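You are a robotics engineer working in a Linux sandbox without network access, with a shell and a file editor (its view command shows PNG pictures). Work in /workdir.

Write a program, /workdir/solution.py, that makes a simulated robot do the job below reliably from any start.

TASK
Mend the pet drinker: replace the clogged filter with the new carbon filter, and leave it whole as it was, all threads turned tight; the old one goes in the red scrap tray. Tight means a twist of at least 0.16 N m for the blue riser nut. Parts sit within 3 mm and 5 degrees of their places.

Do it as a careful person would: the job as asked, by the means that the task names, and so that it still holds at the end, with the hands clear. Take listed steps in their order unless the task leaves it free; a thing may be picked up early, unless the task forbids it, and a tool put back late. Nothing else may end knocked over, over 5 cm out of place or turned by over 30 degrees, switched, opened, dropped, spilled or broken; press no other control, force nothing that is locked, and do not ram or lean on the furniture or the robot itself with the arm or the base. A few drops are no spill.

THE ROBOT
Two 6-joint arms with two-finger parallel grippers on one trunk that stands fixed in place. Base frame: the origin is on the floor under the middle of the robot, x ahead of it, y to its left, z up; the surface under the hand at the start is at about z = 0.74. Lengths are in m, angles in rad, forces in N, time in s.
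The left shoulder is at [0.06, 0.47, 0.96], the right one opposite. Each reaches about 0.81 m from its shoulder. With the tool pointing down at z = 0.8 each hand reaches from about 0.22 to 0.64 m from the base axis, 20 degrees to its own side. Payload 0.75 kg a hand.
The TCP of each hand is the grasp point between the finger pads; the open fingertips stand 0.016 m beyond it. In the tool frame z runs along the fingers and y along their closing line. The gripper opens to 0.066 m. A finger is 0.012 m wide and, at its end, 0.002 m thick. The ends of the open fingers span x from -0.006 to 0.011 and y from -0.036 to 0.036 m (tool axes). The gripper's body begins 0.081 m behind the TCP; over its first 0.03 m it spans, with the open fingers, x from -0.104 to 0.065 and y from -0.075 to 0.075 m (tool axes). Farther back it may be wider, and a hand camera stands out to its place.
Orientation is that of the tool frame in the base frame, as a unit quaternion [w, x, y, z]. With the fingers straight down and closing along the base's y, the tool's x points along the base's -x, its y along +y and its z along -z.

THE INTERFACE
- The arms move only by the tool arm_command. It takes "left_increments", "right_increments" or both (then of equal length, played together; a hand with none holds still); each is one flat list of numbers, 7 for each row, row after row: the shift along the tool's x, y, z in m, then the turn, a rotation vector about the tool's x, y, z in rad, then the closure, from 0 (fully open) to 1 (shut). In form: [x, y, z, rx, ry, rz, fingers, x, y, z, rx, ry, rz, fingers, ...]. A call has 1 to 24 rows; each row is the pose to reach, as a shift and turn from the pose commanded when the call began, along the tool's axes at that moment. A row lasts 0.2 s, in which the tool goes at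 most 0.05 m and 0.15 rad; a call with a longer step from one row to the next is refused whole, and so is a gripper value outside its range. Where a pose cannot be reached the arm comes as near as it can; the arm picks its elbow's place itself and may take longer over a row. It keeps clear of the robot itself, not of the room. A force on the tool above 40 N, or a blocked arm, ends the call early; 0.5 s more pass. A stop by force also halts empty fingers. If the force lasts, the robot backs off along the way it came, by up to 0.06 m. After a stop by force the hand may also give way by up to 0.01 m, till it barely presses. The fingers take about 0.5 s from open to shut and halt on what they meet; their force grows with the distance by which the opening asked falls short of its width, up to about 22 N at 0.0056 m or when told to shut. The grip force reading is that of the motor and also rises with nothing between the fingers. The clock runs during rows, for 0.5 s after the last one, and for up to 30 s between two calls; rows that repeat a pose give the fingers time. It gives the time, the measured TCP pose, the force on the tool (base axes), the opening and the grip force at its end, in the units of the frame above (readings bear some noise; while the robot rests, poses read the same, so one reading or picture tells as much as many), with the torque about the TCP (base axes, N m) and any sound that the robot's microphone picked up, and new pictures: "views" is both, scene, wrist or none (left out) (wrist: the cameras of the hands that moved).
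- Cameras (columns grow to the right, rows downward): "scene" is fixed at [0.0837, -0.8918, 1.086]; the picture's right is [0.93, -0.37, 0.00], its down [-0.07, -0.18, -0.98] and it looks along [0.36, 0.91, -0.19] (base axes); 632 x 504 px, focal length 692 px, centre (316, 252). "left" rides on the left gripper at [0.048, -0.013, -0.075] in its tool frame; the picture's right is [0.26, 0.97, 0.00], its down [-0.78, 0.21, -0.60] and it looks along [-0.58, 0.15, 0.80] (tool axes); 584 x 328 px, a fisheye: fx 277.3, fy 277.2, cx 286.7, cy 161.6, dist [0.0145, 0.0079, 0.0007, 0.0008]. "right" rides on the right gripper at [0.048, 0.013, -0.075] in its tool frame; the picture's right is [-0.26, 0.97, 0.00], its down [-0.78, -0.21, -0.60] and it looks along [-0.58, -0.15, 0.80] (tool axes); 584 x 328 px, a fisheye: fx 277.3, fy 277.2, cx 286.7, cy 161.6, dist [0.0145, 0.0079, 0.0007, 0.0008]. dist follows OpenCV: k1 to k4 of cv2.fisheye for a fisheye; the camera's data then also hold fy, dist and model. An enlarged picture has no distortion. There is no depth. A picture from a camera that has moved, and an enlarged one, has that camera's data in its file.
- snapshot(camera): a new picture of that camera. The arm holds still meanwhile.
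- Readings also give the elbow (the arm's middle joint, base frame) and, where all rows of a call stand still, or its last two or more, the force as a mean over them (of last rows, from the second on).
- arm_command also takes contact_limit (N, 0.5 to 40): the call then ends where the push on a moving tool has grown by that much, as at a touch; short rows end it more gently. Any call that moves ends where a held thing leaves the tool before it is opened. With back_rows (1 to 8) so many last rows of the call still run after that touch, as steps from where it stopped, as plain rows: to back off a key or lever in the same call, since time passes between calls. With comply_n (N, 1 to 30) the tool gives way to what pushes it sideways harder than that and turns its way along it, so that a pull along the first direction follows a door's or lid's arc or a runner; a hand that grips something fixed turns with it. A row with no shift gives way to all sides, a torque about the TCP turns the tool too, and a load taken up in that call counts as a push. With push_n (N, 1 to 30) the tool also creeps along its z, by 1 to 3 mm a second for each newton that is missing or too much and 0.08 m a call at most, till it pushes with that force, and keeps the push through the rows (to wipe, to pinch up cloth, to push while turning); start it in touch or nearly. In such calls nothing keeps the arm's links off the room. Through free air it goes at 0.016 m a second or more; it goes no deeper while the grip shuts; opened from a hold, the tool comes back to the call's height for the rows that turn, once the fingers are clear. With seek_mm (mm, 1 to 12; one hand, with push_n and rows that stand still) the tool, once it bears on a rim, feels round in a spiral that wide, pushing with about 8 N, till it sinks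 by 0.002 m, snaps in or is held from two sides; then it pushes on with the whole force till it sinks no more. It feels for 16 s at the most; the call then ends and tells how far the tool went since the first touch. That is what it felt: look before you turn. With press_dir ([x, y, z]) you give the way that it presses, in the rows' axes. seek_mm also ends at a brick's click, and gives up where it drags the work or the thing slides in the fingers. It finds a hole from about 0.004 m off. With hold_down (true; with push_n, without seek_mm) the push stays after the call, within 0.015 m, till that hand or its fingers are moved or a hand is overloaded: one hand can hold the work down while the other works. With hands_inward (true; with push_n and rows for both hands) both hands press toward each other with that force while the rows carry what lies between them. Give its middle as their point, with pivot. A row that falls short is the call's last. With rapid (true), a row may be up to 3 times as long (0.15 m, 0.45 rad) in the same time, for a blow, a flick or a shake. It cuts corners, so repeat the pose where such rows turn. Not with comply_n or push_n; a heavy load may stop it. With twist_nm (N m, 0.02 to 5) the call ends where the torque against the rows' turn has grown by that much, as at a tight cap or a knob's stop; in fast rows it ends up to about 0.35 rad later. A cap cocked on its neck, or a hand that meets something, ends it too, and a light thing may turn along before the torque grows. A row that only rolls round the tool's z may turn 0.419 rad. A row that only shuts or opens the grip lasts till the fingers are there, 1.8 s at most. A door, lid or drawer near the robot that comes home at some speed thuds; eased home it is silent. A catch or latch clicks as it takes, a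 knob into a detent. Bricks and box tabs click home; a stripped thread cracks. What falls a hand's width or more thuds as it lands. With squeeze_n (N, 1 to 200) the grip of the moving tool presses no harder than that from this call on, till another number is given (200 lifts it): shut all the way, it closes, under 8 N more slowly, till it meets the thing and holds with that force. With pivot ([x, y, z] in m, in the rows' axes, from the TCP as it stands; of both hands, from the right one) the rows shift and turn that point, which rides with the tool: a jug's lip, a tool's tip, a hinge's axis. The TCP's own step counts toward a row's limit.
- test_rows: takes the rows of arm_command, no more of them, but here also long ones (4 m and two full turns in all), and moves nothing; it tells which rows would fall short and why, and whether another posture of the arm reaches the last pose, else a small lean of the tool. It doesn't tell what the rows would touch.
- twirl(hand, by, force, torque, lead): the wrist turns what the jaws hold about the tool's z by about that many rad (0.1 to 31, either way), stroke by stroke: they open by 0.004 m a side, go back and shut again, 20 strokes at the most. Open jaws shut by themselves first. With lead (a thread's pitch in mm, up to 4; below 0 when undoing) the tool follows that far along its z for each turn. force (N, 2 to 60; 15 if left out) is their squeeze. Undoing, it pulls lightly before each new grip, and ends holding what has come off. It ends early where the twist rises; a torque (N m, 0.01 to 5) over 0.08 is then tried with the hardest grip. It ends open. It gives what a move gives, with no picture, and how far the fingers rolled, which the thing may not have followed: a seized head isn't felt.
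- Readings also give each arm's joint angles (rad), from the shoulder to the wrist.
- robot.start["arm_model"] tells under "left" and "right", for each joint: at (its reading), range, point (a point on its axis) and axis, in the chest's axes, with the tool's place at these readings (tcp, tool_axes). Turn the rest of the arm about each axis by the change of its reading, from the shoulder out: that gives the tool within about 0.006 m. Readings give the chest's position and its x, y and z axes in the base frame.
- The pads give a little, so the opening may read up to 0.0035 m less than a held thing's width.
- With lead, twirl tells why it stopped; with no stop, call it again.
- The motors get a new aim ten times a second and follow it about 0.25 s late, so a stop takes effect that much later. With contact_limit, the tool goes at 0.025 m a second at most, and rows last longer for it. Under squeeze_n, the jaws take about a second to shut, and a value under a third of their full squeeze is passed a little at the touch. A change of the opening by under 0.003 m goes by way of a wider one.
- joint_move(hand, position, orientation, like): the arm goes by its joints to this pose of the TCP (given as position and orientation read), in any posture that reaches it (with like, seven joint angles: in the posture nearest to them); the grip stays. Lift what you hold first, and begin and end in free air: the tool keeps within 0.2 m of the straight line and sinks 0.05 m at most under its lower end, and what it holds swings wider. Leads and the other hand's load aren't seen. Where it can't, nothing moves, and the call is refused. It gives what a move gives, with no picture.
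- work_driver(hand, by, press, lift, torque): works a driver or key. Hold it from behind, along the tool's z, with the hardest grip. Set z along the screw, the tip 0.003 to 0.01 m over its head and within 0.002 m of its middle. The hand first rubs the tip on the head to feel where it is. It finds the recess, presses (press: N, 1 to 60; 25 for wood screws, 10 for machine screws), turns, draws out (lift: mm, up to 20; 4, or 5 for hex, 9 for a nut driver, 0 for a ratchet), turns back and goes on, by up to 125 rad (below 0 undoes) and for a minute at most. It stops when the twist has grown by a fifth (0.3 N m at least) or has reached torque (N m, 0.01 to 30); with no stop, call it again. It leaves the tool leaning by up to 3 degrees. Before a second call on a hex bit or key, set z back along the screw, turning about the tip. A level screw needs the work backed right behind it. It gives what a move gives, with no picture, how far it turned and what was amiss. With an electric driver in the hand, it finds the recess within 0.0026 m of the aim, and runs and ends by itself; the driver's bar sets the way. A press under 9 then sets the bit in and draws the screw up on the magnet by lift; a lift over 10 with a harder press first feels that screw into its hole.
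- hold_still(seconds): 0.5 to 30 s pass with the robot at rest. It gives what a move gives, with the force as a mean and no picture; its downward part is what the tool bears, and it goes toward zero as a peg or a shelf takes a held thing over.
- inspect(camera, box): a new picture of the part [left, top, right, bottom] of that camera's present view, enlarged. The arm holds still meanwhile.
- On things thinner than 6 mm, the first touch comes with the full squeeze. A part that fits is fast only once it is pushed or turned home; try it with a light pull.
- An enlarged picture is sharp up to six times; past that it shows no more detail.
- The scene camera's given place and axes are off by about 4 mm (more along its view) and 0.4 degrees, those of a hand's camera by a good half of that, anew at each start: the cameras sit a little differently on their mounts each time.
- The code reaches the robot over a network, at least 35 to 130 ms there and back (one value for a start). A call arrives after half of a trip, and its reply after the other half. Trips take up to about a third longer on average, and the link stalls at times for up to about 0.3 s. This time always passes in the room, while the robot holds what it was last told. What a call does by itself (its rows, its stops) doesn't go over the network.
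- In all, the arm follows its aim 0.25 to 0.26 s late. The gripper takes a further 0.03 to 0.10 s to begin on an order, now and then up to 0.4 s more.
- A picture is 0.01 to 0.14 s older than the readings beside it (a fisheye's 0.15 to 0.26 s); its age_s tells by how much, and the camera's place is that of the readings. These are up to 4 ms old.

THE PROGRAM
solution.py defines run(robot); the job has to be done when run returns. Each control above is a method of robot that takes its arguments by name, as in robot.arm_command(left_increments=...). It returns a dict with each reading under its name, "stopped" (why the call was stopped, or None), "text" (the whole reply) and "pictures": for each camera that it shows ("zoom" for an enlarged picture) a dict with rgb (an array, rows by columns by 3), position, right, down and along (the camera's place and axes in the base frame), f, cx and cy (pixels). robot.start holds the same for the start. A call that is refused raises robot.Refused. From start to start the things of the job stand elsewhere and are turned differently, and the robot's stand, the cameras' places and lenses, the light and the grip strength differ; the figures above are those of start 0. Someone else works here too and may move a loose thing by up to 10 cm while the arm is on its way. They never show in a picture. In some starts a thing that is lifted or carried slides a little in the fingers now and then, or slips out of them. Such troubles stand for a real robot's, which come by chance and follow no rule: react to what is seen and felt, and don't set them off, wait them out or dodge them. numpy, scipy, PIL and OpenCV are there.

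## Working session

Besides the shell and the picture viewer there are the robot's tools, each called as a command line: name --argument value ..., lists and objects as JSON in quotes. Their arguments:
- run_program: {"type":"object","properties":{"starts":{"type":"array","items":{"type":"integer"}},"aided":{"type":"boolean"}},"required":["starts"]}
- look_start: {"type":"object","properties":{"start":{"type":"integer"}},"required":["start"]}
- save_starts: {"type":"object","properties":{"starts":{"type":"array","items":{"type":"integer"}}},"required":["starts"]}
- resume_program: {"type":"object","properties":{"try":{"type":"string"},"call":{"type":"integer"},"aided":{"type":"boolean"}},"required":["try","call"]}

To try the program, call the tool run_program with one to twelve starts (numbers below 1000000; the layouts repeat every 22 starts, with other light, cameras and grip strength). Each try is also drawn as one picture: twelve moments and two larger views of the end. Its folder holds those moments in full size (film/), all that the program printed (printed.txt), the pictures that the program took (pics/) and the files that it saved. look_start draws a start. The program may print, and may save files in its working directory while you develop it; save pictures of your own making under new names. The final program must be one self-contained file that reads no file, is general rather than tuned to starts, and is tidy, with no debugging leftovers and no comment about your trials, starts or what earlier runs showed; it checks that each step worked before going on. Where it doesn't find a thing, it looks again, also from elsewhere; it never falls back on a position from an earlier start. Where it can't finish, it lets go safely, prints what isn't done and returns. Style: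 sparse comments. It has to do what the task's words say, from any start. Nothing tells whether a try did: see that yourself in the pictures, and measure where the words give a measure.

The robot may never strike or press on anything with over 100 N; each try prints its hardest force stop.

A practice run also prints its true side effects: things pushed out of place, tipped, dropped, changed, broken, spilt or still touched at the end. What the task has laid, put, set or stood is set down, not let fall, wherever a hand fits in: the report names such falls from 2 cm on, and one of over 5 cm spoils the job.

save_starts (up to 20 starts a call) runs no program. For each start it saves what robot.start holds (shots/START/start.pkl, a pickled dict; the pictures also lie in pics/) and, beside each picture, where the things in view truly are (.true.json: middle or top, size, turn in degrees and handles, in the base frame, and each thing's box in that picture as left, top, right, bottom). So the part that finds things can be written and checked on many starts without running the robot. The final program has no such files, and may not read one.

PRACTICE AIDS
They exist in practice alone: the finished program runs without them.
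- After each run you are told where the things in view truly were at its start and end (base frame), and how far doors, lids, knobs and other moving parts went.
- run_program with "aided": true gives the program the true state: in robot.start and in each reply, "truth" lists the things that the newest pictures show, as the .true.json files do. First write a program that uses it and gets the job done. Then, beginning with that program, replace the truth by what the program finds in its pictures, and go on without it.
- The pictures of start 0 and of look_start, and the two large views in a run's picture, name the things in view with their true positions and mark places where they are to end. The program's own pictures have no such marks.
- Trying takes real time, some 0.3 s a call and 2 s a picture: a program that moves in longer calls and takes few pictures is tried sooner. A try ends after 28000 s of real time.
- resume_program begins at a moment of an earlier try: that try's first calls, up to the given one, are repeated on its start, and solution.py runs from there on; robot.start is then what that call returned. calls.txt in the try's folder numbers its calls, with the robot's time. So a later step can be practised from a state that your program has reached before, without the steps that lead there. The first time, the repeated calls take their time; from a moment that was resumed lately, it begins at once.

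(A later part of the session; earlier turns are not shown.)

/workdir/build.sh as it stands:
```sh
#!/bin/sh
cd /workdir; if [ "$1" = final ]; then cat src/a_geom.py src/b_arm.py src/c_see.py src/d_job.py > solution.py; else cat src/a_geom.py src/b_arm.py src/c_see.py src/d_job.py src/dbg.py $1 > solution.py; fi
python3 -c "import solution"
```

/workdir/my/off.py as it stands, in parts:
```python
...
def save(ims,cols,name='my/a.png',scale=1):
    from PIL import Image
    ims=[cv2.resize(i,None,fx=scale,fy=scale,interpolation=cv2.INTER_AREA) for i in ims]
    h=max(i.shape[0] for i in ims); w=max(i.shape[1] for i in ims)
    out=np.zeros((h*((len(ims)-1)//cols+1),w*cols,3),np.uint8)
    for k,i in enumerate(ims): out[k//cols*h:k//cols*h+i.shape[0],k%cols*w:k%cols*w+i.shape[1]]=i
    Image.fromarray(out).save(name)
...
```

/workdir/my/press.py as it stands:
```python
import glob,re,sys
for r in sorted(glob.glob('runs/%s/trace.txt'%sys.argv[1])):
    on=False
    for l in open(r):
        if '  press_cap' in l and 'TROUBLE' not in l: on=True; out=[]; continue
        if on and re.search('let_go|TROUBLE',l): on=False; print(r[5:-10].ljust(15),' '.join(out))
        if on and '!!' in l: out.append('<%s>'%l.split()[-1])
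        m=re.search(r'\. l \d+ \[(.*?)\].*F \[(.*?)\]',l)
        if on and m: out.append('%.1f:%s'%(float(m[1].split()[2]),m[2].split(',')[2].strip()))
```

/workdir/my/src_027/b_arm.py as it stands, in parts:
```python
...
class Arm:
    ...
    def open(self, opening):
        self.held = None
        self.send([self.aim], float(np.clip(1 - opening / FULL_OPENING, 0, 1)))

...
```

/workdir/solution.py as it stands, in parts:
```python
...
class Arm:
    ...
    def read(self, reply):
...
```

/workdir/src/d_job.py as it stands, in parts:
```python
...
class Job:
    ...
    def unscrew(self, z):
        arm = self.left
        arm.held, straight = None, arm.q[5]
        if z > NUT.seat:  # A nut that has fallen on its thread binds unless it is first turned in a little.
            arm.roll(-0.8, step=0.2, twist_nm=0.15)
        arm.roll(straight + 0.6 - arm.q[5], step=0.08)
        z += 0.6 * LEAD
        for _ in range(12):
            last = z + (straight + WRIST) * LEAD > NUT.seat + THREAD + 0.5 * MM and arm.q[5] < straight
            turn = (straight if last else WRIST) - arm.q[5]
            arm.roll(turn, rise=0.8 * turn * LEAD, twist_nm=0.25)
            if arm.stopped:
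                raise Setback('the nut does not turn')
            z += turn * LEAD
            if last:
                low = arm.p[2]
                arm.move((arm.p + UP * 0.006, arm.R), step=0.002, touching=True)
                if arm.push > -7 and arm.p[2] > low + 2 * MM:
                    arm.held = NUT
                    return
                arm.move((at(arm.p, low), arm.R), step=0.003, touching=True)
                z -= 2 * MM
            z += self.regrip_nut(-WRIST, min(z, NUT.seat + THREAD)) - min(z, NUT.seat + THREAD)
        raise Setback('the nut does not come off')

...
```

```bash
cd /workdir && export OMP_NUM_THREADS=1 && python3 my/press2.py '032_*' && python3 my/press.py '032_*' | head -42 && sed -n 35,75p my/mock.py
```

```text
40 snapped; max dz [2.1 2.1 2.2 2.2 2.2 2.3 2.4 2.5] min dz [-1.9 -1.9 -1.7 -1.5 -1.5 -1.5 -1.4 -1.4] max off [1.1 1.1 1.1 1.2 1.2 1.2 1.3 1.3] steps [ 0  0  0  2  7  4  5 12  9  1] max F 15.2
032_start1003   907.0:3.5 906.9:3.5 906.8:5.3 906.8:6.7 906.7:8.9 906.6:9.0 <snap> 905.7:11.2 905.8:0.8
032_start1003   910.5:1.9 910.4:2.9 910.3:4.5 910.2:5.6 910.3:7.6 910.2:10.5 <snap> 909.3:11.1 909.5:-5.6
032_start1003   909.9:-1.4 908.6:2.9 908.6:5.6 908.5:5.9 908.4:9.8 908.2:10.1 <snap> 907.3:11.5 907.3:4.9
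032_start1003   908.5:0.2 907.9:1.9 907.4:6.8 907.4:8.3 907.4:8.5 <snap> 906.5:12.2 906.6:0.8
032_start1013   908.6:2.5 908.1:5.2 <snap> 907.1:11.9 907.2:-1.3
032_start1013   908.7:5.8 908.3:9.4 <snap> 907.6:15.2 907.6:2.5
032_start1013   908.1:3.3 907.1:8.0 <snap> 906.5:11.7 906.6:-4.0
032_start1013   907.2:0.7 906.4:5.6 <snap> 905.0:9.5 905.0:13.1 905.1:-6.3
032_start1021   907.4:5.6 907.1:8.4 <snap> 906.3:9.5 906.2:12.1 906.5:-3.0
032_start1021   907.7:4.2 <snap> 906.5:9.9 906.4:12.1 906.6:-4.8
032_start1021   907.5:3.8 907.1:9.4 <snap> 906.1:11.9 906.2:1.8
032_start1021   907.0:9.2 <snap> 906.0:9.7 905.9:12.1 906.1:-2.1
032_start233    908.2:1.2 907.5:4.5 907.4:6.7 907.3:8.3 907.4:6.1 <snap> 906.3:10.4 906.4:-1.0
032_start233    909.9:1.2 908.1:3.6 907.7:9.2 907.6:11.2 <snap> 906.8:10.9 906.7:-2.3
032_start233    908.4:2.3 908.3:3.0 908.2:6.4 908.1:7.9 908.0:9.0 907.9:10.7 <snap> 907.1:11.7 907.3:-3.7
032_start233    908.0:0.1 907.8:3.1 907.8:6.4 907.6:8.4 907.2:10.6 <snap> 906.5:12.1 906.5:3.6
032_start35     909.0:0.3 908.8:4.6 908.7:5.3 908.6:6.7 908.5:9.9 <snap> 907.4:10.9 907.4:6.0
032_start35     908.2:4.0 908.2:6.3 908.1:8.1 908.1:7.6 908.1:8.6 <snap> 906.8:10.8 906.8:5.6
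032_start35     906.9:7.1 906.6:7.5 906.5:8.3 <snap> 905.7:10.5 905.7:1.8
032_start35     908.3:4.3 908.1:6.6 907.9:8.2 907.8:9.1 <snap> 906.9:11.4 907.1:-3.2
032_start41     906.9:3.0 906.8:5.1 906.7:7.1 906.7:7.2 906.6:9.5 <snap> 905.4:11.3 905.4:2.4
032_start41     907.0:1.8 906.9:3.7 906.8:6.0 906.7:6.8 906.7:9.3 <snap> 905.4:9.3 905.3:10.7 905.3:2.0
032_start41     905.4:2.2 905.3:4.9 905.2:5.5 905.1:6.7 905.0:8.4 904.9:9.3 <snap> 904.1:10.0 904.0:12.9 904.0:4.2
032_start41     906.9:3.3 906.9:4.2 906.9:3.7 906.7:6.2 906.6:9.7 906.5:11.0 <snap> 905.5:10.8 905.6:-1.7
032_start52005  907.5:0.7 906.4:5.6 906.3:7.1 906.3:7.2 <snap> 905.4:11.6 905.6:-3.6
032_start52005  906.9:3.1 906.8:4.4 906.8:5.8 906.7:7.5 906.6:9.2 <snap> 905.6:7.8 905.6:10.1 905.5:3.5
032_start52005  909.2:0.5 908.0:1.2 907.6:6.9 907.3:7.5 <snap> 906.4:9.5 906.4:11.4 906.3:6.5
032_start52005  908.1:4.8 908.0:6.2 908.1:4.9 907.8:9.1 <snap> 907.3:11.7 907.1:-3.6
032_start66013  907.8:3.5 907.6:5.4 907.6:4.0 907.4:8.2 907.3:9.4 <snap> 906.7:11.3 906.9:-2.3
032_start66013  908.8:0.3 908.0:4.9 907.9:7.4 907.8:8.5 <snap> 906.9:9.2 906.8:11.5 906.9:5.4
032_start66013  907.5:4.4 907.4:4.6 907.2:7.3 907.1:9.9 <snap> 906.6:10.3 906.4:-0.6
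032_start66013  907.2:0.3 906.8:4.0 906.7:5.9 906.5:6.9 906.5:8.9 906.4:9.0 <snap> 905.7:10.6 905.7:3.6
032_start66019  908.2:3.9 908.1:5.4 908.2:3.7 908.0:7.5 907.9:8.9 <snap> 906.7:10.6 906.8:-0.4
032_start66019  909.2:0.7 908.4:7.5 908.3:7.8 908.1:8.0 <snap> 907.5:9.5 907.5:11.4 907.5:1.0
032_start66019  908.2:3.0 908.1:3.0 908.0:5.0 908.0:5.9 907.9:8.9 907.8:9.9 <snap> 906.8:11.5 907.0:-0.4
032_start66019  906.4:2.5 906.3:4.9 906.2:6.3 905.9:7.1 905.8:8.8 <snap> 904.9:10.3 905.0:-1.9
032_start66022  911.4:4.9 <snap> 910.2:7.9 910.2:11.4 910.2:6.3
032_start66022  911.9:3.6 <snap> 910.7:11.2 910.8:-4.1
032_start66022  908.0:4.2 <snap> 906.9:11.2 907.0:-3.0
032_start66022  912.3:-0.1 911.4:6.1 910.9:9.2 <snap> 910.4:10.7 910.5:1.3
            assert 0<=r[6]<=1
            lp,lR=p,R; s.aim[a]=k.joints_for(p,R,s.aim[a]); j7=s.q[a][5]
            s.q[a]=np.clip(s.q[a],s.aim[a]-PLAY,s.aim[a]+PLAY); s.t+=.2
            p1,R1,_=k.forward(s.q[a])
            s.w[a]=min(s.w.get(a,(9,'')),(round(s.q[a][4],2),s.tag))
            if np.linalg.norm(k.forward(s.aim[a])[0]-p)>.003: s.note('short %s %s'%(a,s.tag))
            want=(1-r[6])*.066; h=s.held[a]
            if h and want>h[0].hub+.002:
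                part=h[0]; P=s.pos[part]
                if flat(P,s.pos[TANK])<.006: s.pos[part]=at(s.pos[TANK],part.seat if part is not NUT else NUT.seat+np.clip(s.turns*LEAD,0,THREAD))
                else:
                    if P[2]-BOARD>.008: s.note('drop %s %.3f'%(part.name,P[2]-BOARD))
                    s.pos[part]=at(P,TRAY_FLOOR if flat(P,s.pos[TRAY])<.03 else BOARD)
                s.held[a]=h=None
            if not h and want<.01:
                c=[(abs(P[2]+part.tips-(p1+R1[:,2]*TIP)[2]),i,part) for i,(part,P) in enumerate(s.pos.items()) if part.hub and flat(P,p1)<.008]
                if c and min(c)[0]<.006: part=min(c)[2]; s.held[a]=h=(part,R1.T@(s.pos[part]-p1))
            s.op[a]=h[0].hub if h else want
            if h:
                s.pos[h[0]]=p1+R1@h[1]
                floor=(h[0].seat+(s.turns*LEAD if h[0] is NUT else 0)) if flat(p1,s.pos[TANK])<.02 else TRAY_FLOOR if flat(p1,s.pos[TRAY])<.03 else BOARD
                s.f={a:max(0,floor-s.pos[h[0]][2])*3000}
                if h[0] is CAP and s.f[a]>8: s.text='heard: snap'
                if h[0] is NUT and flat(p1,s.pos[TANK])<.01:
                    s.turns=min(s.turns+s.q[a][5]-j7,THREAD/LEAD)
                    if s.turns<0:
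                        s.turns=0; s.tz=.5
                        if 'twist_nm' in kw: stopped='twist'; break
            pts=hand_points(s.op[a])@R1.T+p1
            for part,P in s.pos.items():
                if h and part is h[0]: continue
                top=P[2]+(part.height if part is TANK or part is TRAY else part.tips-.002)
                d=np.linalg.norm(pts[:,:2]-P[:2],axis=1)
                hit=(d<part.radius)&(pts[:,2]<top)&(d>(.068 if part is TRAY else .02))
                if hit.any() and flat(p1,P)>.02: s.note('hand hits %s in %s'%(part.name,s.tag))
                if h and flat(P,s.pos[h[0]])>.012 and flat(P,s.pos[h[0]])<part.radius+h[0].radius and s.pos[h[0]][2]<P[2]+part.height: s.note('%s hits %s in %s'%(h[0].name,part.name,s.tag))
            o='left' if a=='right' else 'right'; d=flat(p1,s.k[o].forward(s.q[o])[0])
            if d<.2: s.note('hands close in %s'%s.tag)
        s.t+=.7
        return s.reply(stopped)
    def hold_still(s,seconds):
```

```bash
cd /workdir && export OMP_NUM_THREADS=1 && python3 - <<'EOF'
p='src/d_job.py'; s=open(p).read()
s=s.replace("        for _ in range(12):\n            astray","        for _ in range(14):\n            astray")
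open(p,'w').write(s)
EOF
./build.sh final && cp solution.py my/final_033.py && cp -r src my/src_033 && diff my/final_029.py solution.py; timeout 400 python3 my/mock.py 0 13 19 2>&1 | tail -n 12 | cut -c1-220; cmp solution.py my/final_033.py && echo same
```

```text
673c673
<         self.tank_turn, self.doubted = 0.0, False
---
>         self.tank_turn = 0.0
1183a1184
>         """Presses harder and harder, until the cap has snapped on or has left the riser."""
1185,1186c1186,1188
<         for depth in np.array([3, 5, 7, 9, 11, 13]) * MM:
<             if arm.push > (10 if 'snap' in arm.told else 24):
---
>         for _ in range(14):
>             astray = np.linalg.norm(arm.load - at(self.tank, CAP.seat)) > 5.5 * MM
>             if astray or arm.push > (10 if 'snap' in arm.told else 24):
1188c1190,1193
<             arm.move((arm.p - UP * depth, arm.R), step=0.003, touching=True)
---
>             arm.roll(0, rise=-3 * MM)
>         arm.send([(arm.aim + arm.q) / 2, arm.q])
>         if 'snap' not in arm.told:
>             raise Setback('the cap does not snap on')
1193c1198
<             return found and ('snap' in self.left.told or self.doubted)
---
>             return found and 'snap' in self.left.told
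1208d1212
<             self.doubted = True
1229c1233
<         self.doubted, failed, lost = False, False, None
---
>         failed, lost = False, None
== 0 tank [0.43  0.052] new [-0.149 -0.212]
The drinker is mended.
   cap[-111, 329] 52 leaf[-39, 346] 75 nut[41, 346] 186 dish[41, 210] 211 siev[-128, 197] 236 clog[-141, -81] 261 clog[45, -310] 301 new [0, 0] 365 siev[0, 0] 399 dish[0, 0] 433 nut[0, 0] 595 leaf[0, 0] 629 cap[0, 0] 663
   calls 357 pics 75 t 675 cpu 7 [] {'right': (np.float64(0.83), ''), 'left': (np.float64(0.45), 'fit new filter')}
== 13 tank [0.53  0.152] new [-0.146 -0.147]
The drinker is mended.
   cap[-111, 329] 53 leaf[-39, 346] 77 nut[41, 346] 187 dish[41, 210] 212 siev[-128, 197] 237 clog[-156, -21] 262 clog[45, -310] 306 new [0, 0] 349 siev[0, 0] 383 dish[0, 0] 417 nut[0, 0] 580 leaf[0, 0] 614 cap[0, 0] 648
   calls 344 pics 71 t 661 cpu 7 ['miss tray in scrap clogged filter'] {'right': (np.float64(0.4), 'scrap clogged filter'), 'left': (np.float64(0.64), 'remove cap')}
== 19 tank [0.53  0.152] new [-0.164 -0.09 ]
The drinker is mended.
   cap[-111, 329] 56 leaf[-39, 346] 80 nut[41, 346] 191 dish[41, 210] 216 siev[-128, 197] 241 clog[-151, 34] 266 clog[-151, 34] 266 new [0, 0] 304 clog[45, -310] 363 siev[0, 0] 406 dish[0, 0] 439 nut[0, 0] 602 leaf[0, 0]
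   calls 361 pics 77 t 684 cpu 7 ['miss new filter in '] {'right': (np.float64(0.83), 'scrap clogged filter'), 'left': (np.float64(0.64), 'remove cap')}
same
```

run_program --starts '[66024,66025,66026,66027,66028,66029,66030,66031,66032,66033,66034,66035]' --aided false

```text
start 66024: the program ran to its end; ended at 703 s after 389 calls; force stops 0; side effects: none; picture: runs/033_start66024/film.png
truly, at the start (base frame, m): carbon filter middle [0.296, -0.009, 0.76], turned 158.0 degrees; steel hair sieve middle [0.43, 0.102, 0.832], turned -90.0 degrees; white drinking dish middle [0.43, 0.102, 0.851], turned -90.0 degrees; green leaf spout middle [0.43, 0.102, 0.88], turned -90.0 degrees; blue riser nut middle [0.43, 0.102, 0.866], turned -90.0 degrees; orange spout cap middle [0.43, 0.102, 0.896], turned -90.0 degrees; clogged filter middle [0.43, 0.102, 0.818], turned -90.0 degrees; drinker scrap top [0.475, -0.208, 0.753], turned -90.0 degrees; red scrap tray middle [0.475, -0.208, 0.764], turned -90.0 degrees; pet drinker tank middle [0.43, 0.102, 0.822], turned -90.0 degrees; grey drinker board middle [0.4, 0.102, 0.744], turned -90.0 degrees
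truly, at the end (base frame, m): carbon filter middle [0.427, 0.1, 0.818], turned 145.0 degrees; steel hair sieve middle [0.427, 0.1, 0.832], turned -88.0 degrees; white drinking dish middle [0.427, 0.1, 0.851], turned -88.0 degrees; green leaf spout middle [0.426, 0.1, 0.88], turned -87.0 degrees; blue riser nut middle [0.426, 0.1, 0.866], turned 21.0 degrees; orange spout cap middle [0.426, 0.1, 0.896], turned -89.0 degrees; clogged filter middle [0.474, -0.208, 0.764], turned -125.0 degrees; drinker scrap top [0.475, -0.208, 0.753], turned -90.0 degrees; red scrap tray middle [0.475, -0.208, 0.764], turned -90.0 degrees; pet drinker tank middle [0.426, 0.1, 0.822], turned -86.0 degrees; grey drinker board middle [0.4, 0.102, 0.744], turned -90.0 degrees
The drinker is mended.

start 66025: the program ran to its end; ended at 705 s after 391 calls; force stops 0; side effects: none; picture: runs/033_start66025/film.png
truly, at the start (base frame, m): carbon filter middle [0.311, 0.045, 0.76], turned 132.0 degrees; white drinking dish middle [0.48, 0.202, 0.851], turned -90.0 degrees; green leaf spout middle [0.48, 0.202, 0.88], turned -90.0 degrees; orange spout cap middle [0.48, 0.202, 0.896], turned -90.0 degrees; drinker scrap top [0.525, -0.108, 0.753], turned -90.0 degrees; pet drinker tank middle [0.48, 0.202, 0.822], turned -90.0 degrees; grey drinker board middle [0.45, 0.202, 0.744], turned -90.0 degrees; red scrap tray middle [0.525, -0.108, 0.764], turned -90.0 degrees
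truly, at the end (base frame, m): carbon filter middle [0.481, 0.201, 0.818], turned 144.0 degrees; white drinking dish middle [0.481, 0.201, 0.851], turned -99.0 degrees; green leaf spout middle [0.48, 0.202, 0.88], turned -95.0 degrees; orange spout cap middle [0.48, 0.201, 0.896], turned -91.0 degrees; clogged filter middle [0.53, -0.107, 0.764], turned -120.0 degrees; drinker scrap top [0.525, -0.108, 0.753], turned -90.0 degrees; pet drinker tank middle [0.48, 0.201, 0.822], turned -92.0 degrees; grey drinker board middle [0.45, 0.202, 0.744], turned -90.0 degrees; red scrap tray middle [0.525, -0.108, 0.764], turned -90.0 degrees; pet drinker leaflet middle [0.74, 0.202, 0.873], turned -90.0 degrees
The drinker is mended.

start 66026: the program ran to its end; ended at 770 s after 434 calls; force stops 0; side effects: none; picture: runs/033_start66026/film.png
truly, at the start (base frame, m): carbon filter middle [0.254, -0.113, 0.76], turned 135.0 degrees; steel hair sieve middle [0.43, 0.052, 0.832], turned -90.0 degrees; white drinking dish middle [0.43, 0.052, 0.851], turned -90.0 degrees; green leaf spout middle [0.43, 0.052, 0.88], turned -90.0 degrees; blue riser nut middle [0.43, 0.052, 0.866], turned -90.0 degrees; orange spout cap middle [0.43, 0.052, 0.896], turned -90.0 degrees; clogged filter middle [0.43, 0.052, 0.818], turned -90.0 degrees; drinker scrap top [0.475, -0.258, 0.753], turned -90.0 degrees; pet drinker tank middle [0.43, 0.052, 0.822], turned -90.0 degrees; red scrap tray middle [0.475, -0.258, 0.764], turned -90.0 degrees; grey drinker board middle [0.4, 0.052, 0.744], turned -90.0 degrees; pet drinker leaflet middle [0.69, 0.052, 0.873], turned -90.0 degrees
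truly, at the end (base frame, m): carbon filter middle [0.427, 0.055, 0.818], turned 141.0 degrees; white drinking dish middle [0.427, 0.056, 0.851], turned -92.0 degrees; green leaf spout middle [0.426, 0.055, 0.88], turned -96.0 degrees; orange spout cap middle [0.426, 0.055, 0.896], turned -91.0 degrees; clogged filter middle [0.476, -0.262, 0.764], turned -92.0 degrees; drinker scrap top [0.475, -0.258, 0.753], turned -90.0 degrees; red scrap tray middle [0.475, -0.258, 0.764], turned -90.0 degrees; pet drinker tank middle [0.426, 0.055, 0.822], turned -94.0 degrees
the new filter slipped out of the fingers: trying again
the nut slipped out of the fingers: trying again
The drinker is mended.

start 66027: the program ran to its end; ended at 756 s after 412 calls; force stops 0; side effects: none; picture: runs/033_start66027/film.png
truly, at the start (base frame, m): carbon filter middle [0.32, -0.105, 0.76], turned -101.0 degrees; steel hair sieve middle [0.48, 0.152, 0.832], turned -90.0 degrees; white drinking dish middle [0.48, 0.152, 0.851], turned -90.0 degrees; green leaf spout middle [0.48, 0.152, 0.88], turned -90.0 degrees; blue riser nut middle [0.48, 0.152, 0.866], turned -90.0 degrees; orange spout cap middle [0.48, 0.152, 0.896], turned -90.0 degrees; clogged filter middle [0.48, 0.152, 0.818], turned -90.0 degrees; drinker scrap top [0.525, -0.158, 0.753], turned -90.0 degrees; pet drinker tank middle [0.48, 0.152, 0.822], turned -90.0 degrees; red scrap tray middle [0.525, -0.158, 0.764], turned -90.0 degrees; grey drinker board middle [0.45, 0.152, 0.744], turned -90.0 degrees; pet drinker leaflet middle [0.74, 0.152, 0.873], turned -90.0 degrees
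truly, at the end (base frame, m): carbon filter middle [0.479, 0.145, 0.818], turned -104.0 degrees; steel hair sieve middle [0.479, 0.145, 0.832], turned -101.0 degrees; white drinking dish middle [0.479, 0.145, 0.851], turned -100.0 degrees; green leaf spout middle [0.478, 0.145, 0.88], turned -85.0 degrees; blue riser nut middle [0.478, 0.145, 0.866], turned 1.0 degrees; orange spout cap middle [0.478, 0.145, 0.896], turned -92.0 degrees; clogged filter middle [0.524, -0.154, 0.764], turned -118.0 degrees; drinker scrap top [0.525, -0.158, 0.753], turned -90.0 degrees; pet drinker tank middle [0.478, 0.145, 0.822], turned -99.0 degrees; grey drinker board middle [0.45, 0.152, 0.744], turned -90.0 degrees; red scrap tray middle [0.525, -0.158, 0.764], turned -90.0 degrees
the leaf slipped out of the fingers: trying again
The drinker is mended.

start 66028: the program ran to its end; ended at 729 s after 393 calls; force stops 0; side effects: none; picture: runs/033_start66028/film.png
truly, at the start (base frame, m): carbon filter middle [0.275, -0.083, 0.76], turned -14.0 degrees; steel hair sieve middle [0.43, 0.152, 0.832], turned -90.0 degrees; white drinking dish middle [0.43, 0.152, 0.851], turned -90.0 degrees; green leaf spout middle [0.43, 0.152, 0.88], turned -90.0 degrees; blue riser nut middle [0.43, 0.152, 0.866], turned -90.0 degrees; orange spout cap middle [0.43, 0.152, 0.896], turned -90.0 degrees; drinker scrap top [0.475, -0.158, 0.753], turned -90.0 degrees; pet drinker tank middle [0.43, 0.152, 0.822], turned -90.0 degrees; grey drinker board middle [0.4, 0.152, 0.744], turned -90.0 degrees; red scrap tray middle [0.475, -0.158, 0.764], turned -90.0 degrees; pet drinker leaflet middle [0.69, 0.152, 0.873], turned -90.0 degrees
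truly, at the end (base frame, m): carbon filter middle [0.43, 0.152, 0.818], turned -42.0 degrees; steel hair sieve middle [0.429, 0.152, 0.832], turned -91.0 degrees; white drinking dish middle [0.429, 0.152, 0.851], turned -91.0 degrees; green leaf spout middle [0.429, 0.152, 0.88], turned -92.0 degrees; blue riser nut middle [0.429, 0.152, 0.866], turned 12.0 degrees; orange spout cap middle [0.429, 0.152, 0.896], turned -90.0 degrees; clogged filter middle [0.477, -0.154, 0.764], turned -90.0 degrees; drinker scrap top [0.475, -0.158, 0.753], turned -90.0 degrees; pet drinker tank middle [0.429, 0.152, 0.822], turned -90.0 degrees; red scrap tray middle [0.475, -0.158, 0.764], turned -90.0 degrees; grey drinker board middle [0.4, 0.152, 0.744], turned -90.0 degrees; pet drinker leaflet middle [0.69, 0.152, 0.873], turned -90.0 degrees
The drinker is mended.

start 66029: the program ran to its end; ended at 714 s after 415 calls; force stops 0; side effects: none; picture: runs/033_start66029/film.png
truly, at the start (base frame, m): carbon filter middle [0.317, -0.092, 0.76], turned 91.0 degrees; white drinking dish middle [0.43, 0.052, 0.851], turned -90.0 degrees; green leaf spout middle [0.43, 0.052, 0.88], turned -90.0 degrees; orange spout cap middle [0.43, 0.052, 0.896], turned -90.0 degrees; drinker scrap top [0.475, -0.258, 0.753], turned -90.0 degrees; pet drinker tank middle [0.43, 0.052, 0.822], turned -90.0 degrees; grey drinker board middle [0.4, 0.052, 0.744], turned -90.0 degrees; red scrap tray middle [0.475, -0.258, 0.764], turned -90.0 degrees
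truly, at the end (base frame, m): carbon filter middle [0.427, 0.054, 0.818], turned 87.0 degrees; white drinking dish middle [0.427, 0.053, 0.851], turned -92.0 degrees; green leaf spout middle [0.426, 0.054, 0.88], turned -93.0 degrees; orange spout cap middle [0.426, 0.053, 0.896], turned -91.0 degrees; clogged filter middle [0.479, -0.256, 0.764], turned -87.0 degrees; drinker scrap top [0.475, -0.258, 0.753], turned -90.0 degrees; red scrap tray middle [0.475, -0.258, 0.764], turned -90.0 degrees; pet drinker tank middle [0.426, 0.053, 0.822], turned -91.0 degrees
The drinker is mended.

start 66030: the program ran to its end; ended at 746 s after 413 calls; force stops 0; side effects: none; picture: runs/033_start66030/film.png
truly, at the start (base frame, m): carbon filter middle [0.388, -0.009, 0.76], turned 175.0 degrees; white drinking dish middle [0.48, 0.152, 0.851], turned -90.0 degrees; green leaf spout middle [0.48, 0.152, 0.88], turned -90.0 degrees; orange spout cap middle [0.48, 0.152, 0.896], turned -90.0 degrees; clogged filter middle [0.48, 0.152, 0.818], turned -90.0 degrees; drinker scrap top [0.525, -0.158, 0.753], turned -90.0 degrees; fridge door middle [0.311, 0.976, 1.262], turned to 0.0 degrees (shut 0.0, open 112.0); pet drinker tank middle [0.48, 0.152, 0.822], turned -90.0 degrees; red scrap tray middle [0.525, -0.158, 0.764], turned -90.0 degrees; grey drinker board middle [0.45, 0.152, 0.744], turned -90.0 degrees
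truly, at the end (base frame, m): white drinking dish middle [0.482, 0.151, 0.851], turned -93.0 degrees; green leaf spout middle [0.482, 0.151, 0.88], turned -93.0 degrees; orange spout cap middle [0.481, 0.151, 0.896], turned -91.0 degrees; clogged filter middle [0.528, -0.154, 0.764], turned -121.0 degrees; drinker scrap top [0.525, -0.158, 0.753], turned -90.0 degrees; pet drinker tank middle [0.481, 0.151, 0.822], turned -92.0 degrees; grey drinker board middle [0.45, 0.152, 0.744], turned -90.0 degrees; red scrap tray middle [0.525, -0.158, 0.764], turned -90.0 degrees
truly, parts that move: fridge door turns from 0 (shut) to 112 (open) degrees: 0 at the start, 0 to 0 on the way, 0 at the end
The drinker is mended.

start 66031: the program ran to its end; ended at 746 s after 420 calls; force stops 0; side effects: none; picture: runs/033_start66031/film.png
truly, at the start (base frame, m): carbon filter middle [0.385, -0.04, 0.76], turned 17.0 degrees; steel hair sieve middle [0.53, 0.202, 0.832], turned -90.0 degrees; white drinking dish middle [0.53, 0.202, 0.851], turned -90.0 degrees; green leaf spout middle [0.53, 0.202, 0.88], turned -90.0 degrees; orange spout cap middle [0.53, 0.202, 0.896], turned -90.0 degrees; clogged filter middle [0.53, 0.202, 0.818], turned -90.0 degrees; drinker scrap top [0.575, -0.108, 0.753], turned -90.0 degrees; pet drinker tank middle [0.53, 0.202, 0.822], turned -90.0 degrees; grey drinker board middle [0.5, 0.202, 0.744], turned -90.0 degrees; red scrap tray middle [0.575, -0.108, 0.764], turned -90.0 degrees
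truly, at the end (base frame, m): carbon filter middle [0.524, 0.2, 0.818], turned 16.0 degrees; steel hair sieve middle [0.524, 0.2, 0.832], turned -94.0 degrees; white drinking dish middle [0.523, 0.2, 0.851], turned -95.0 degrees; green leaf spout middle [0.524, 0.2, 0.88], turned -95.0 degrees; orange spout cap middle [0.524, 0.201, 0.896], turned -91.0 degrees; clogged filter middle [0.576, -0.106, 0.764], turned -116.0 degrees; drinker scrap top [0.575, -0.108, 0.753], turned -90.0 degrees; pet drinker tank middle [0.524, 0.201, 0.822], turned -94.0 degrees; grey drinker board middle [0.5, 0.202, 0.744], turned -90.0 degrees; red scrap tray middle [0.575, -0.108, 0.764], turned -90.0 degrees
The drinker is mended.

start 66032: the program ran to its end; ended at 736 s after 415 calls; force stops 0; side effects: none; picture: runs/033_start66032/film.png
truly, at the start (base frame, m): carbon filter middle [0.342, -0.12, 0.76], turned 16.0 degrees; steel hair sieve middle [0.48, 0.102, 0.832], turned -90.0 degrees; white drinking dish middle [0.48, 0.102, 0.851], turned -90.0 degrees; green leaf spout middle [0.48, 0.102, 0.88], turned -90.0 degrees; blue riser nut middle [0.48, 0.102, 0.866], turned -90.0 degrees; orange spout cap middle [0.48, 0.102, 0.896], turned -90.0 degrees; clogged filter middle [0.48, 0.102, 0.818], turned -90.0 degrees; drinker scrap top [0.525, -0.208, 0.753], turned -90.0 degrees; pet drinker tank middle [0.48, 0.102, 0.822], turned -90.0 degrees; grey drinker board middle [0.45, 0.102, 0.744], turned -90.0 degrees; red scrap tray middle [0.525, -0.208, 0.764], turned -90.0 degrees; pet drinker leaflet middle [0.74, 0.102, 0.873], turned -90.0 degrees
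truly, at the end (base frame, m): carbon filter middle [0.476, 0.103, 0.818], turned 27.0 degrees; steel hair sieve middle [0.476, 0.103, 0.832], turned -90.0 degrees; white drinking dish middle [0.476, 0.103, 0.851], turned -90.0 degrees; green leaf spout middle [0.476, 0.103, 0.88], turned -91.0 degrees; blue riser nut middle [0.475, 0.103, 0.866], turned -7.0 degrees; orange spout cap middle [0.475, 0.103, 0.896], turned -91.0 degrees; clogged filter middle [0.524, -0.206, 0.764], turned -88.0 degrees; drinker scrap top [0.525, -0.208, 0.753], turned -90.0 degrees; red scrap tray middle [0.525, -0.208, 0.764], turned -90.0 degrees; pet drinker tank middle [0.475, 0.103, 0.822], turned -90.0 degrees; grey drinker board middle [0.45, 0.102, 0.744], turned -90.0 degrees
The drinker is mended.

start 66033: the program ran to its end; ended at 697 s after 390 calls; force stops 0; side effects: none; picture: runs/033_start66033/film.png
truly, at the start (base frame, m): carbon filter middle [0.27, -0.082, 0.76], turned -171.0 degrees; steel hair sieve middle [0.43, 0.102, 0.832], turned -90.0 degrees; white drinking dish middle [0.43, 0.102, 0.851], turned -90.0 degrees; green leaf spout middle [0.43, 0.102, 0.88], turned -90.0 degrees; blue riser nut middle [0.43, 0.102, 0.866], turned -90.0 degrees; orange spout cap middle [0.43, 0.102, 0.896], turned -90.0 degrees; drinker scrap top [0.475, -0.208, 0.753], turned -90.0 degrees; pet drinker tank middle [0.43, 0.102, 0.822], turned -90.0 degrees; grey drinker board middle [0.4, 0.102, 0.744], turned -90.0 degrees; red scrap tray middle [0.475, -0.208, 0.764], turned -90.0 degrees; pet drinker leaflet middle [0.69, 0.102, 0.873], turned -90.0 degrees
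truly, at the end (base frame, m): carbon filter middle [0.428, 0.1, 0.818], turned -152.0 degrees; steel hair sieve middle [0.428, 0.1, 0.832], turned -91.0 degrees; white drinking dish middle [0.427, 0.099, 0.851], turned -92.0 degrees; green leaf spout middle [0.427, 0.1, 0.88], turned -92.0 degrees; orange spout cap middle [0.428, 0.1, 0.896], turned -103.0 degrees; clogged filter middle [0.476, -0.205, 0.764], turned -88.0 degrees; drinker scrap top [0.475, -0.208, 0.753], turned -90.0 degrees; red scrap tray middle [0.475, -0.208, 0.764], turned -90.0 degrees; pet drinker tank middle [0.428, 0.1, 0.822], turned -90.0 degrees; grey drinker board middle [0.4, 0.102, 0.744], turned -90.0 degrees
The drinker is mended.

start 66034: the program ran to its end; ended at 746 s after 424 calls; force stops 0; side effects: none; picture: runs/033_start66034/film.png
truly, at the start (base frame, m): carbon filter middle [0.301, -0.15, 0.76], turned 33.0 degrees; steel hair sieve middle [0.43, 0.052, 0.832], turned -90.0 degrees; white drinking dish middle [0.43, 0.052, 0.851], turned -90.0 degrees; green leaf spout middle [0.43, 0.052, 0.88], turned -90.0 degrees; blue riser nut middle [0.43, 0.052, 0.866], turned -90.0 degrees; orange spout cap middle [0.43, 0.052, 0.896], turned -90.0 degrees; clogged filter middle [0.43, 0.052, 0.818], turned -90.0 degrees; drinker scrap top [0.475, -0.258, 0.753], turned -90.0 degrees; pet drinker tank middle [0.43, 0.052, 0.822], turned -90.0 degrees; grey drinker board middle [0.4, 0.052, 0.744], turned -90.0 degrees; red scrap tray middle [0.475, -0.258, 0.764], turned -90.0 degrees; pet drinker leaflet middle [0.69, 0.052, 0.873], turned -90.0 degrees
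truly, at the end (base frame, m): carbon filter middle [0.432, 0.053, 0.818], turned 27.0 degrees; steel hair sieve middle [0.431, 0.053, 0.832], turned -91.0 degrees; white drinking dish middle [0.432, 0.052, 0.851], turned -92.0 degrees; green leaf spout middle [0.432, 0.053, 0.88], turned -92.0 degrees; blue riser nut middle [0.431, 0.053, 0.866], turned 13.0 degrees; orange spout cap middle [0.431, 0.053, 0.896], turned -90.0 degrees; clogged filter middle [0.476, -0.258, 0.764], turned -94.0 degrees; drinker scrap top [0.475, -0.258, 0.753], turned -90.0 degrees; red scrap tray middle [0.475, -0.258, 0.764], turned -90.0 degrees; pet drinker tank middle [0.431, 0.053, 0.822], turned -92.0 degrees
The drinker is mended.

start 66035: the program ran to its end; ended at 822 s after 458 calls; force stops 0; side effects: none; picture: runs/033_start66035/film.png
truly, at the start (base frame, m): carbon filter middle [0.384, 0.005, 0.76], turned -95.0 degrees; white drinking dish middle [0.53, 0.152, 0.851], turned -90.0 degrees; green leaf spout middle [0.53, 0.152, 0.88], turned -90.0 degrees; orange spout cap middle [0.53, 0.152, 0.896], turned -90.0 degrees; drinker scrap top [0.575, -0.158, 0.753], turned -90.0 degrees; red scrap tray middle [0.575, -0.158, 0.764], turned -90.0 degrees; pet drinker tank middle [0.53, 0.152, 0.822], turned -90.0 degrees; grey drinker board middle [0.5, 0.152, 0.744], turned -90.0 degrees
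truly, at the end (base frame, m): carbon filter middle [0.53, 0.153, 0.818], turned -87.0 degrees; white drinking dish middle [0.529, 0.152, 0.851], turned -66.0 degrees; green leaf spout middle [0.529, 0.152, 0.88], turned 176.0 degrees; orange spout cap middle [0.529, 0.152, 0.896], turned -89.0 degrees; clogged filter middle [0.574, -0.155, 0.764], turned -112.0 degrees; drinker scrap top [0.575, -0.158, 0.753], turned -90.0 degrees; pet drinker tank middle [0.529, 0.152, 0.822], turned -86.0 degrees; grey drinker board middle [0.5, 0.152, 0.744], turned -90.0 degrees; red scrap tray middle [0.575, -0.158, 0.764], turned -90.0 degrees
The drinker is mended.
```

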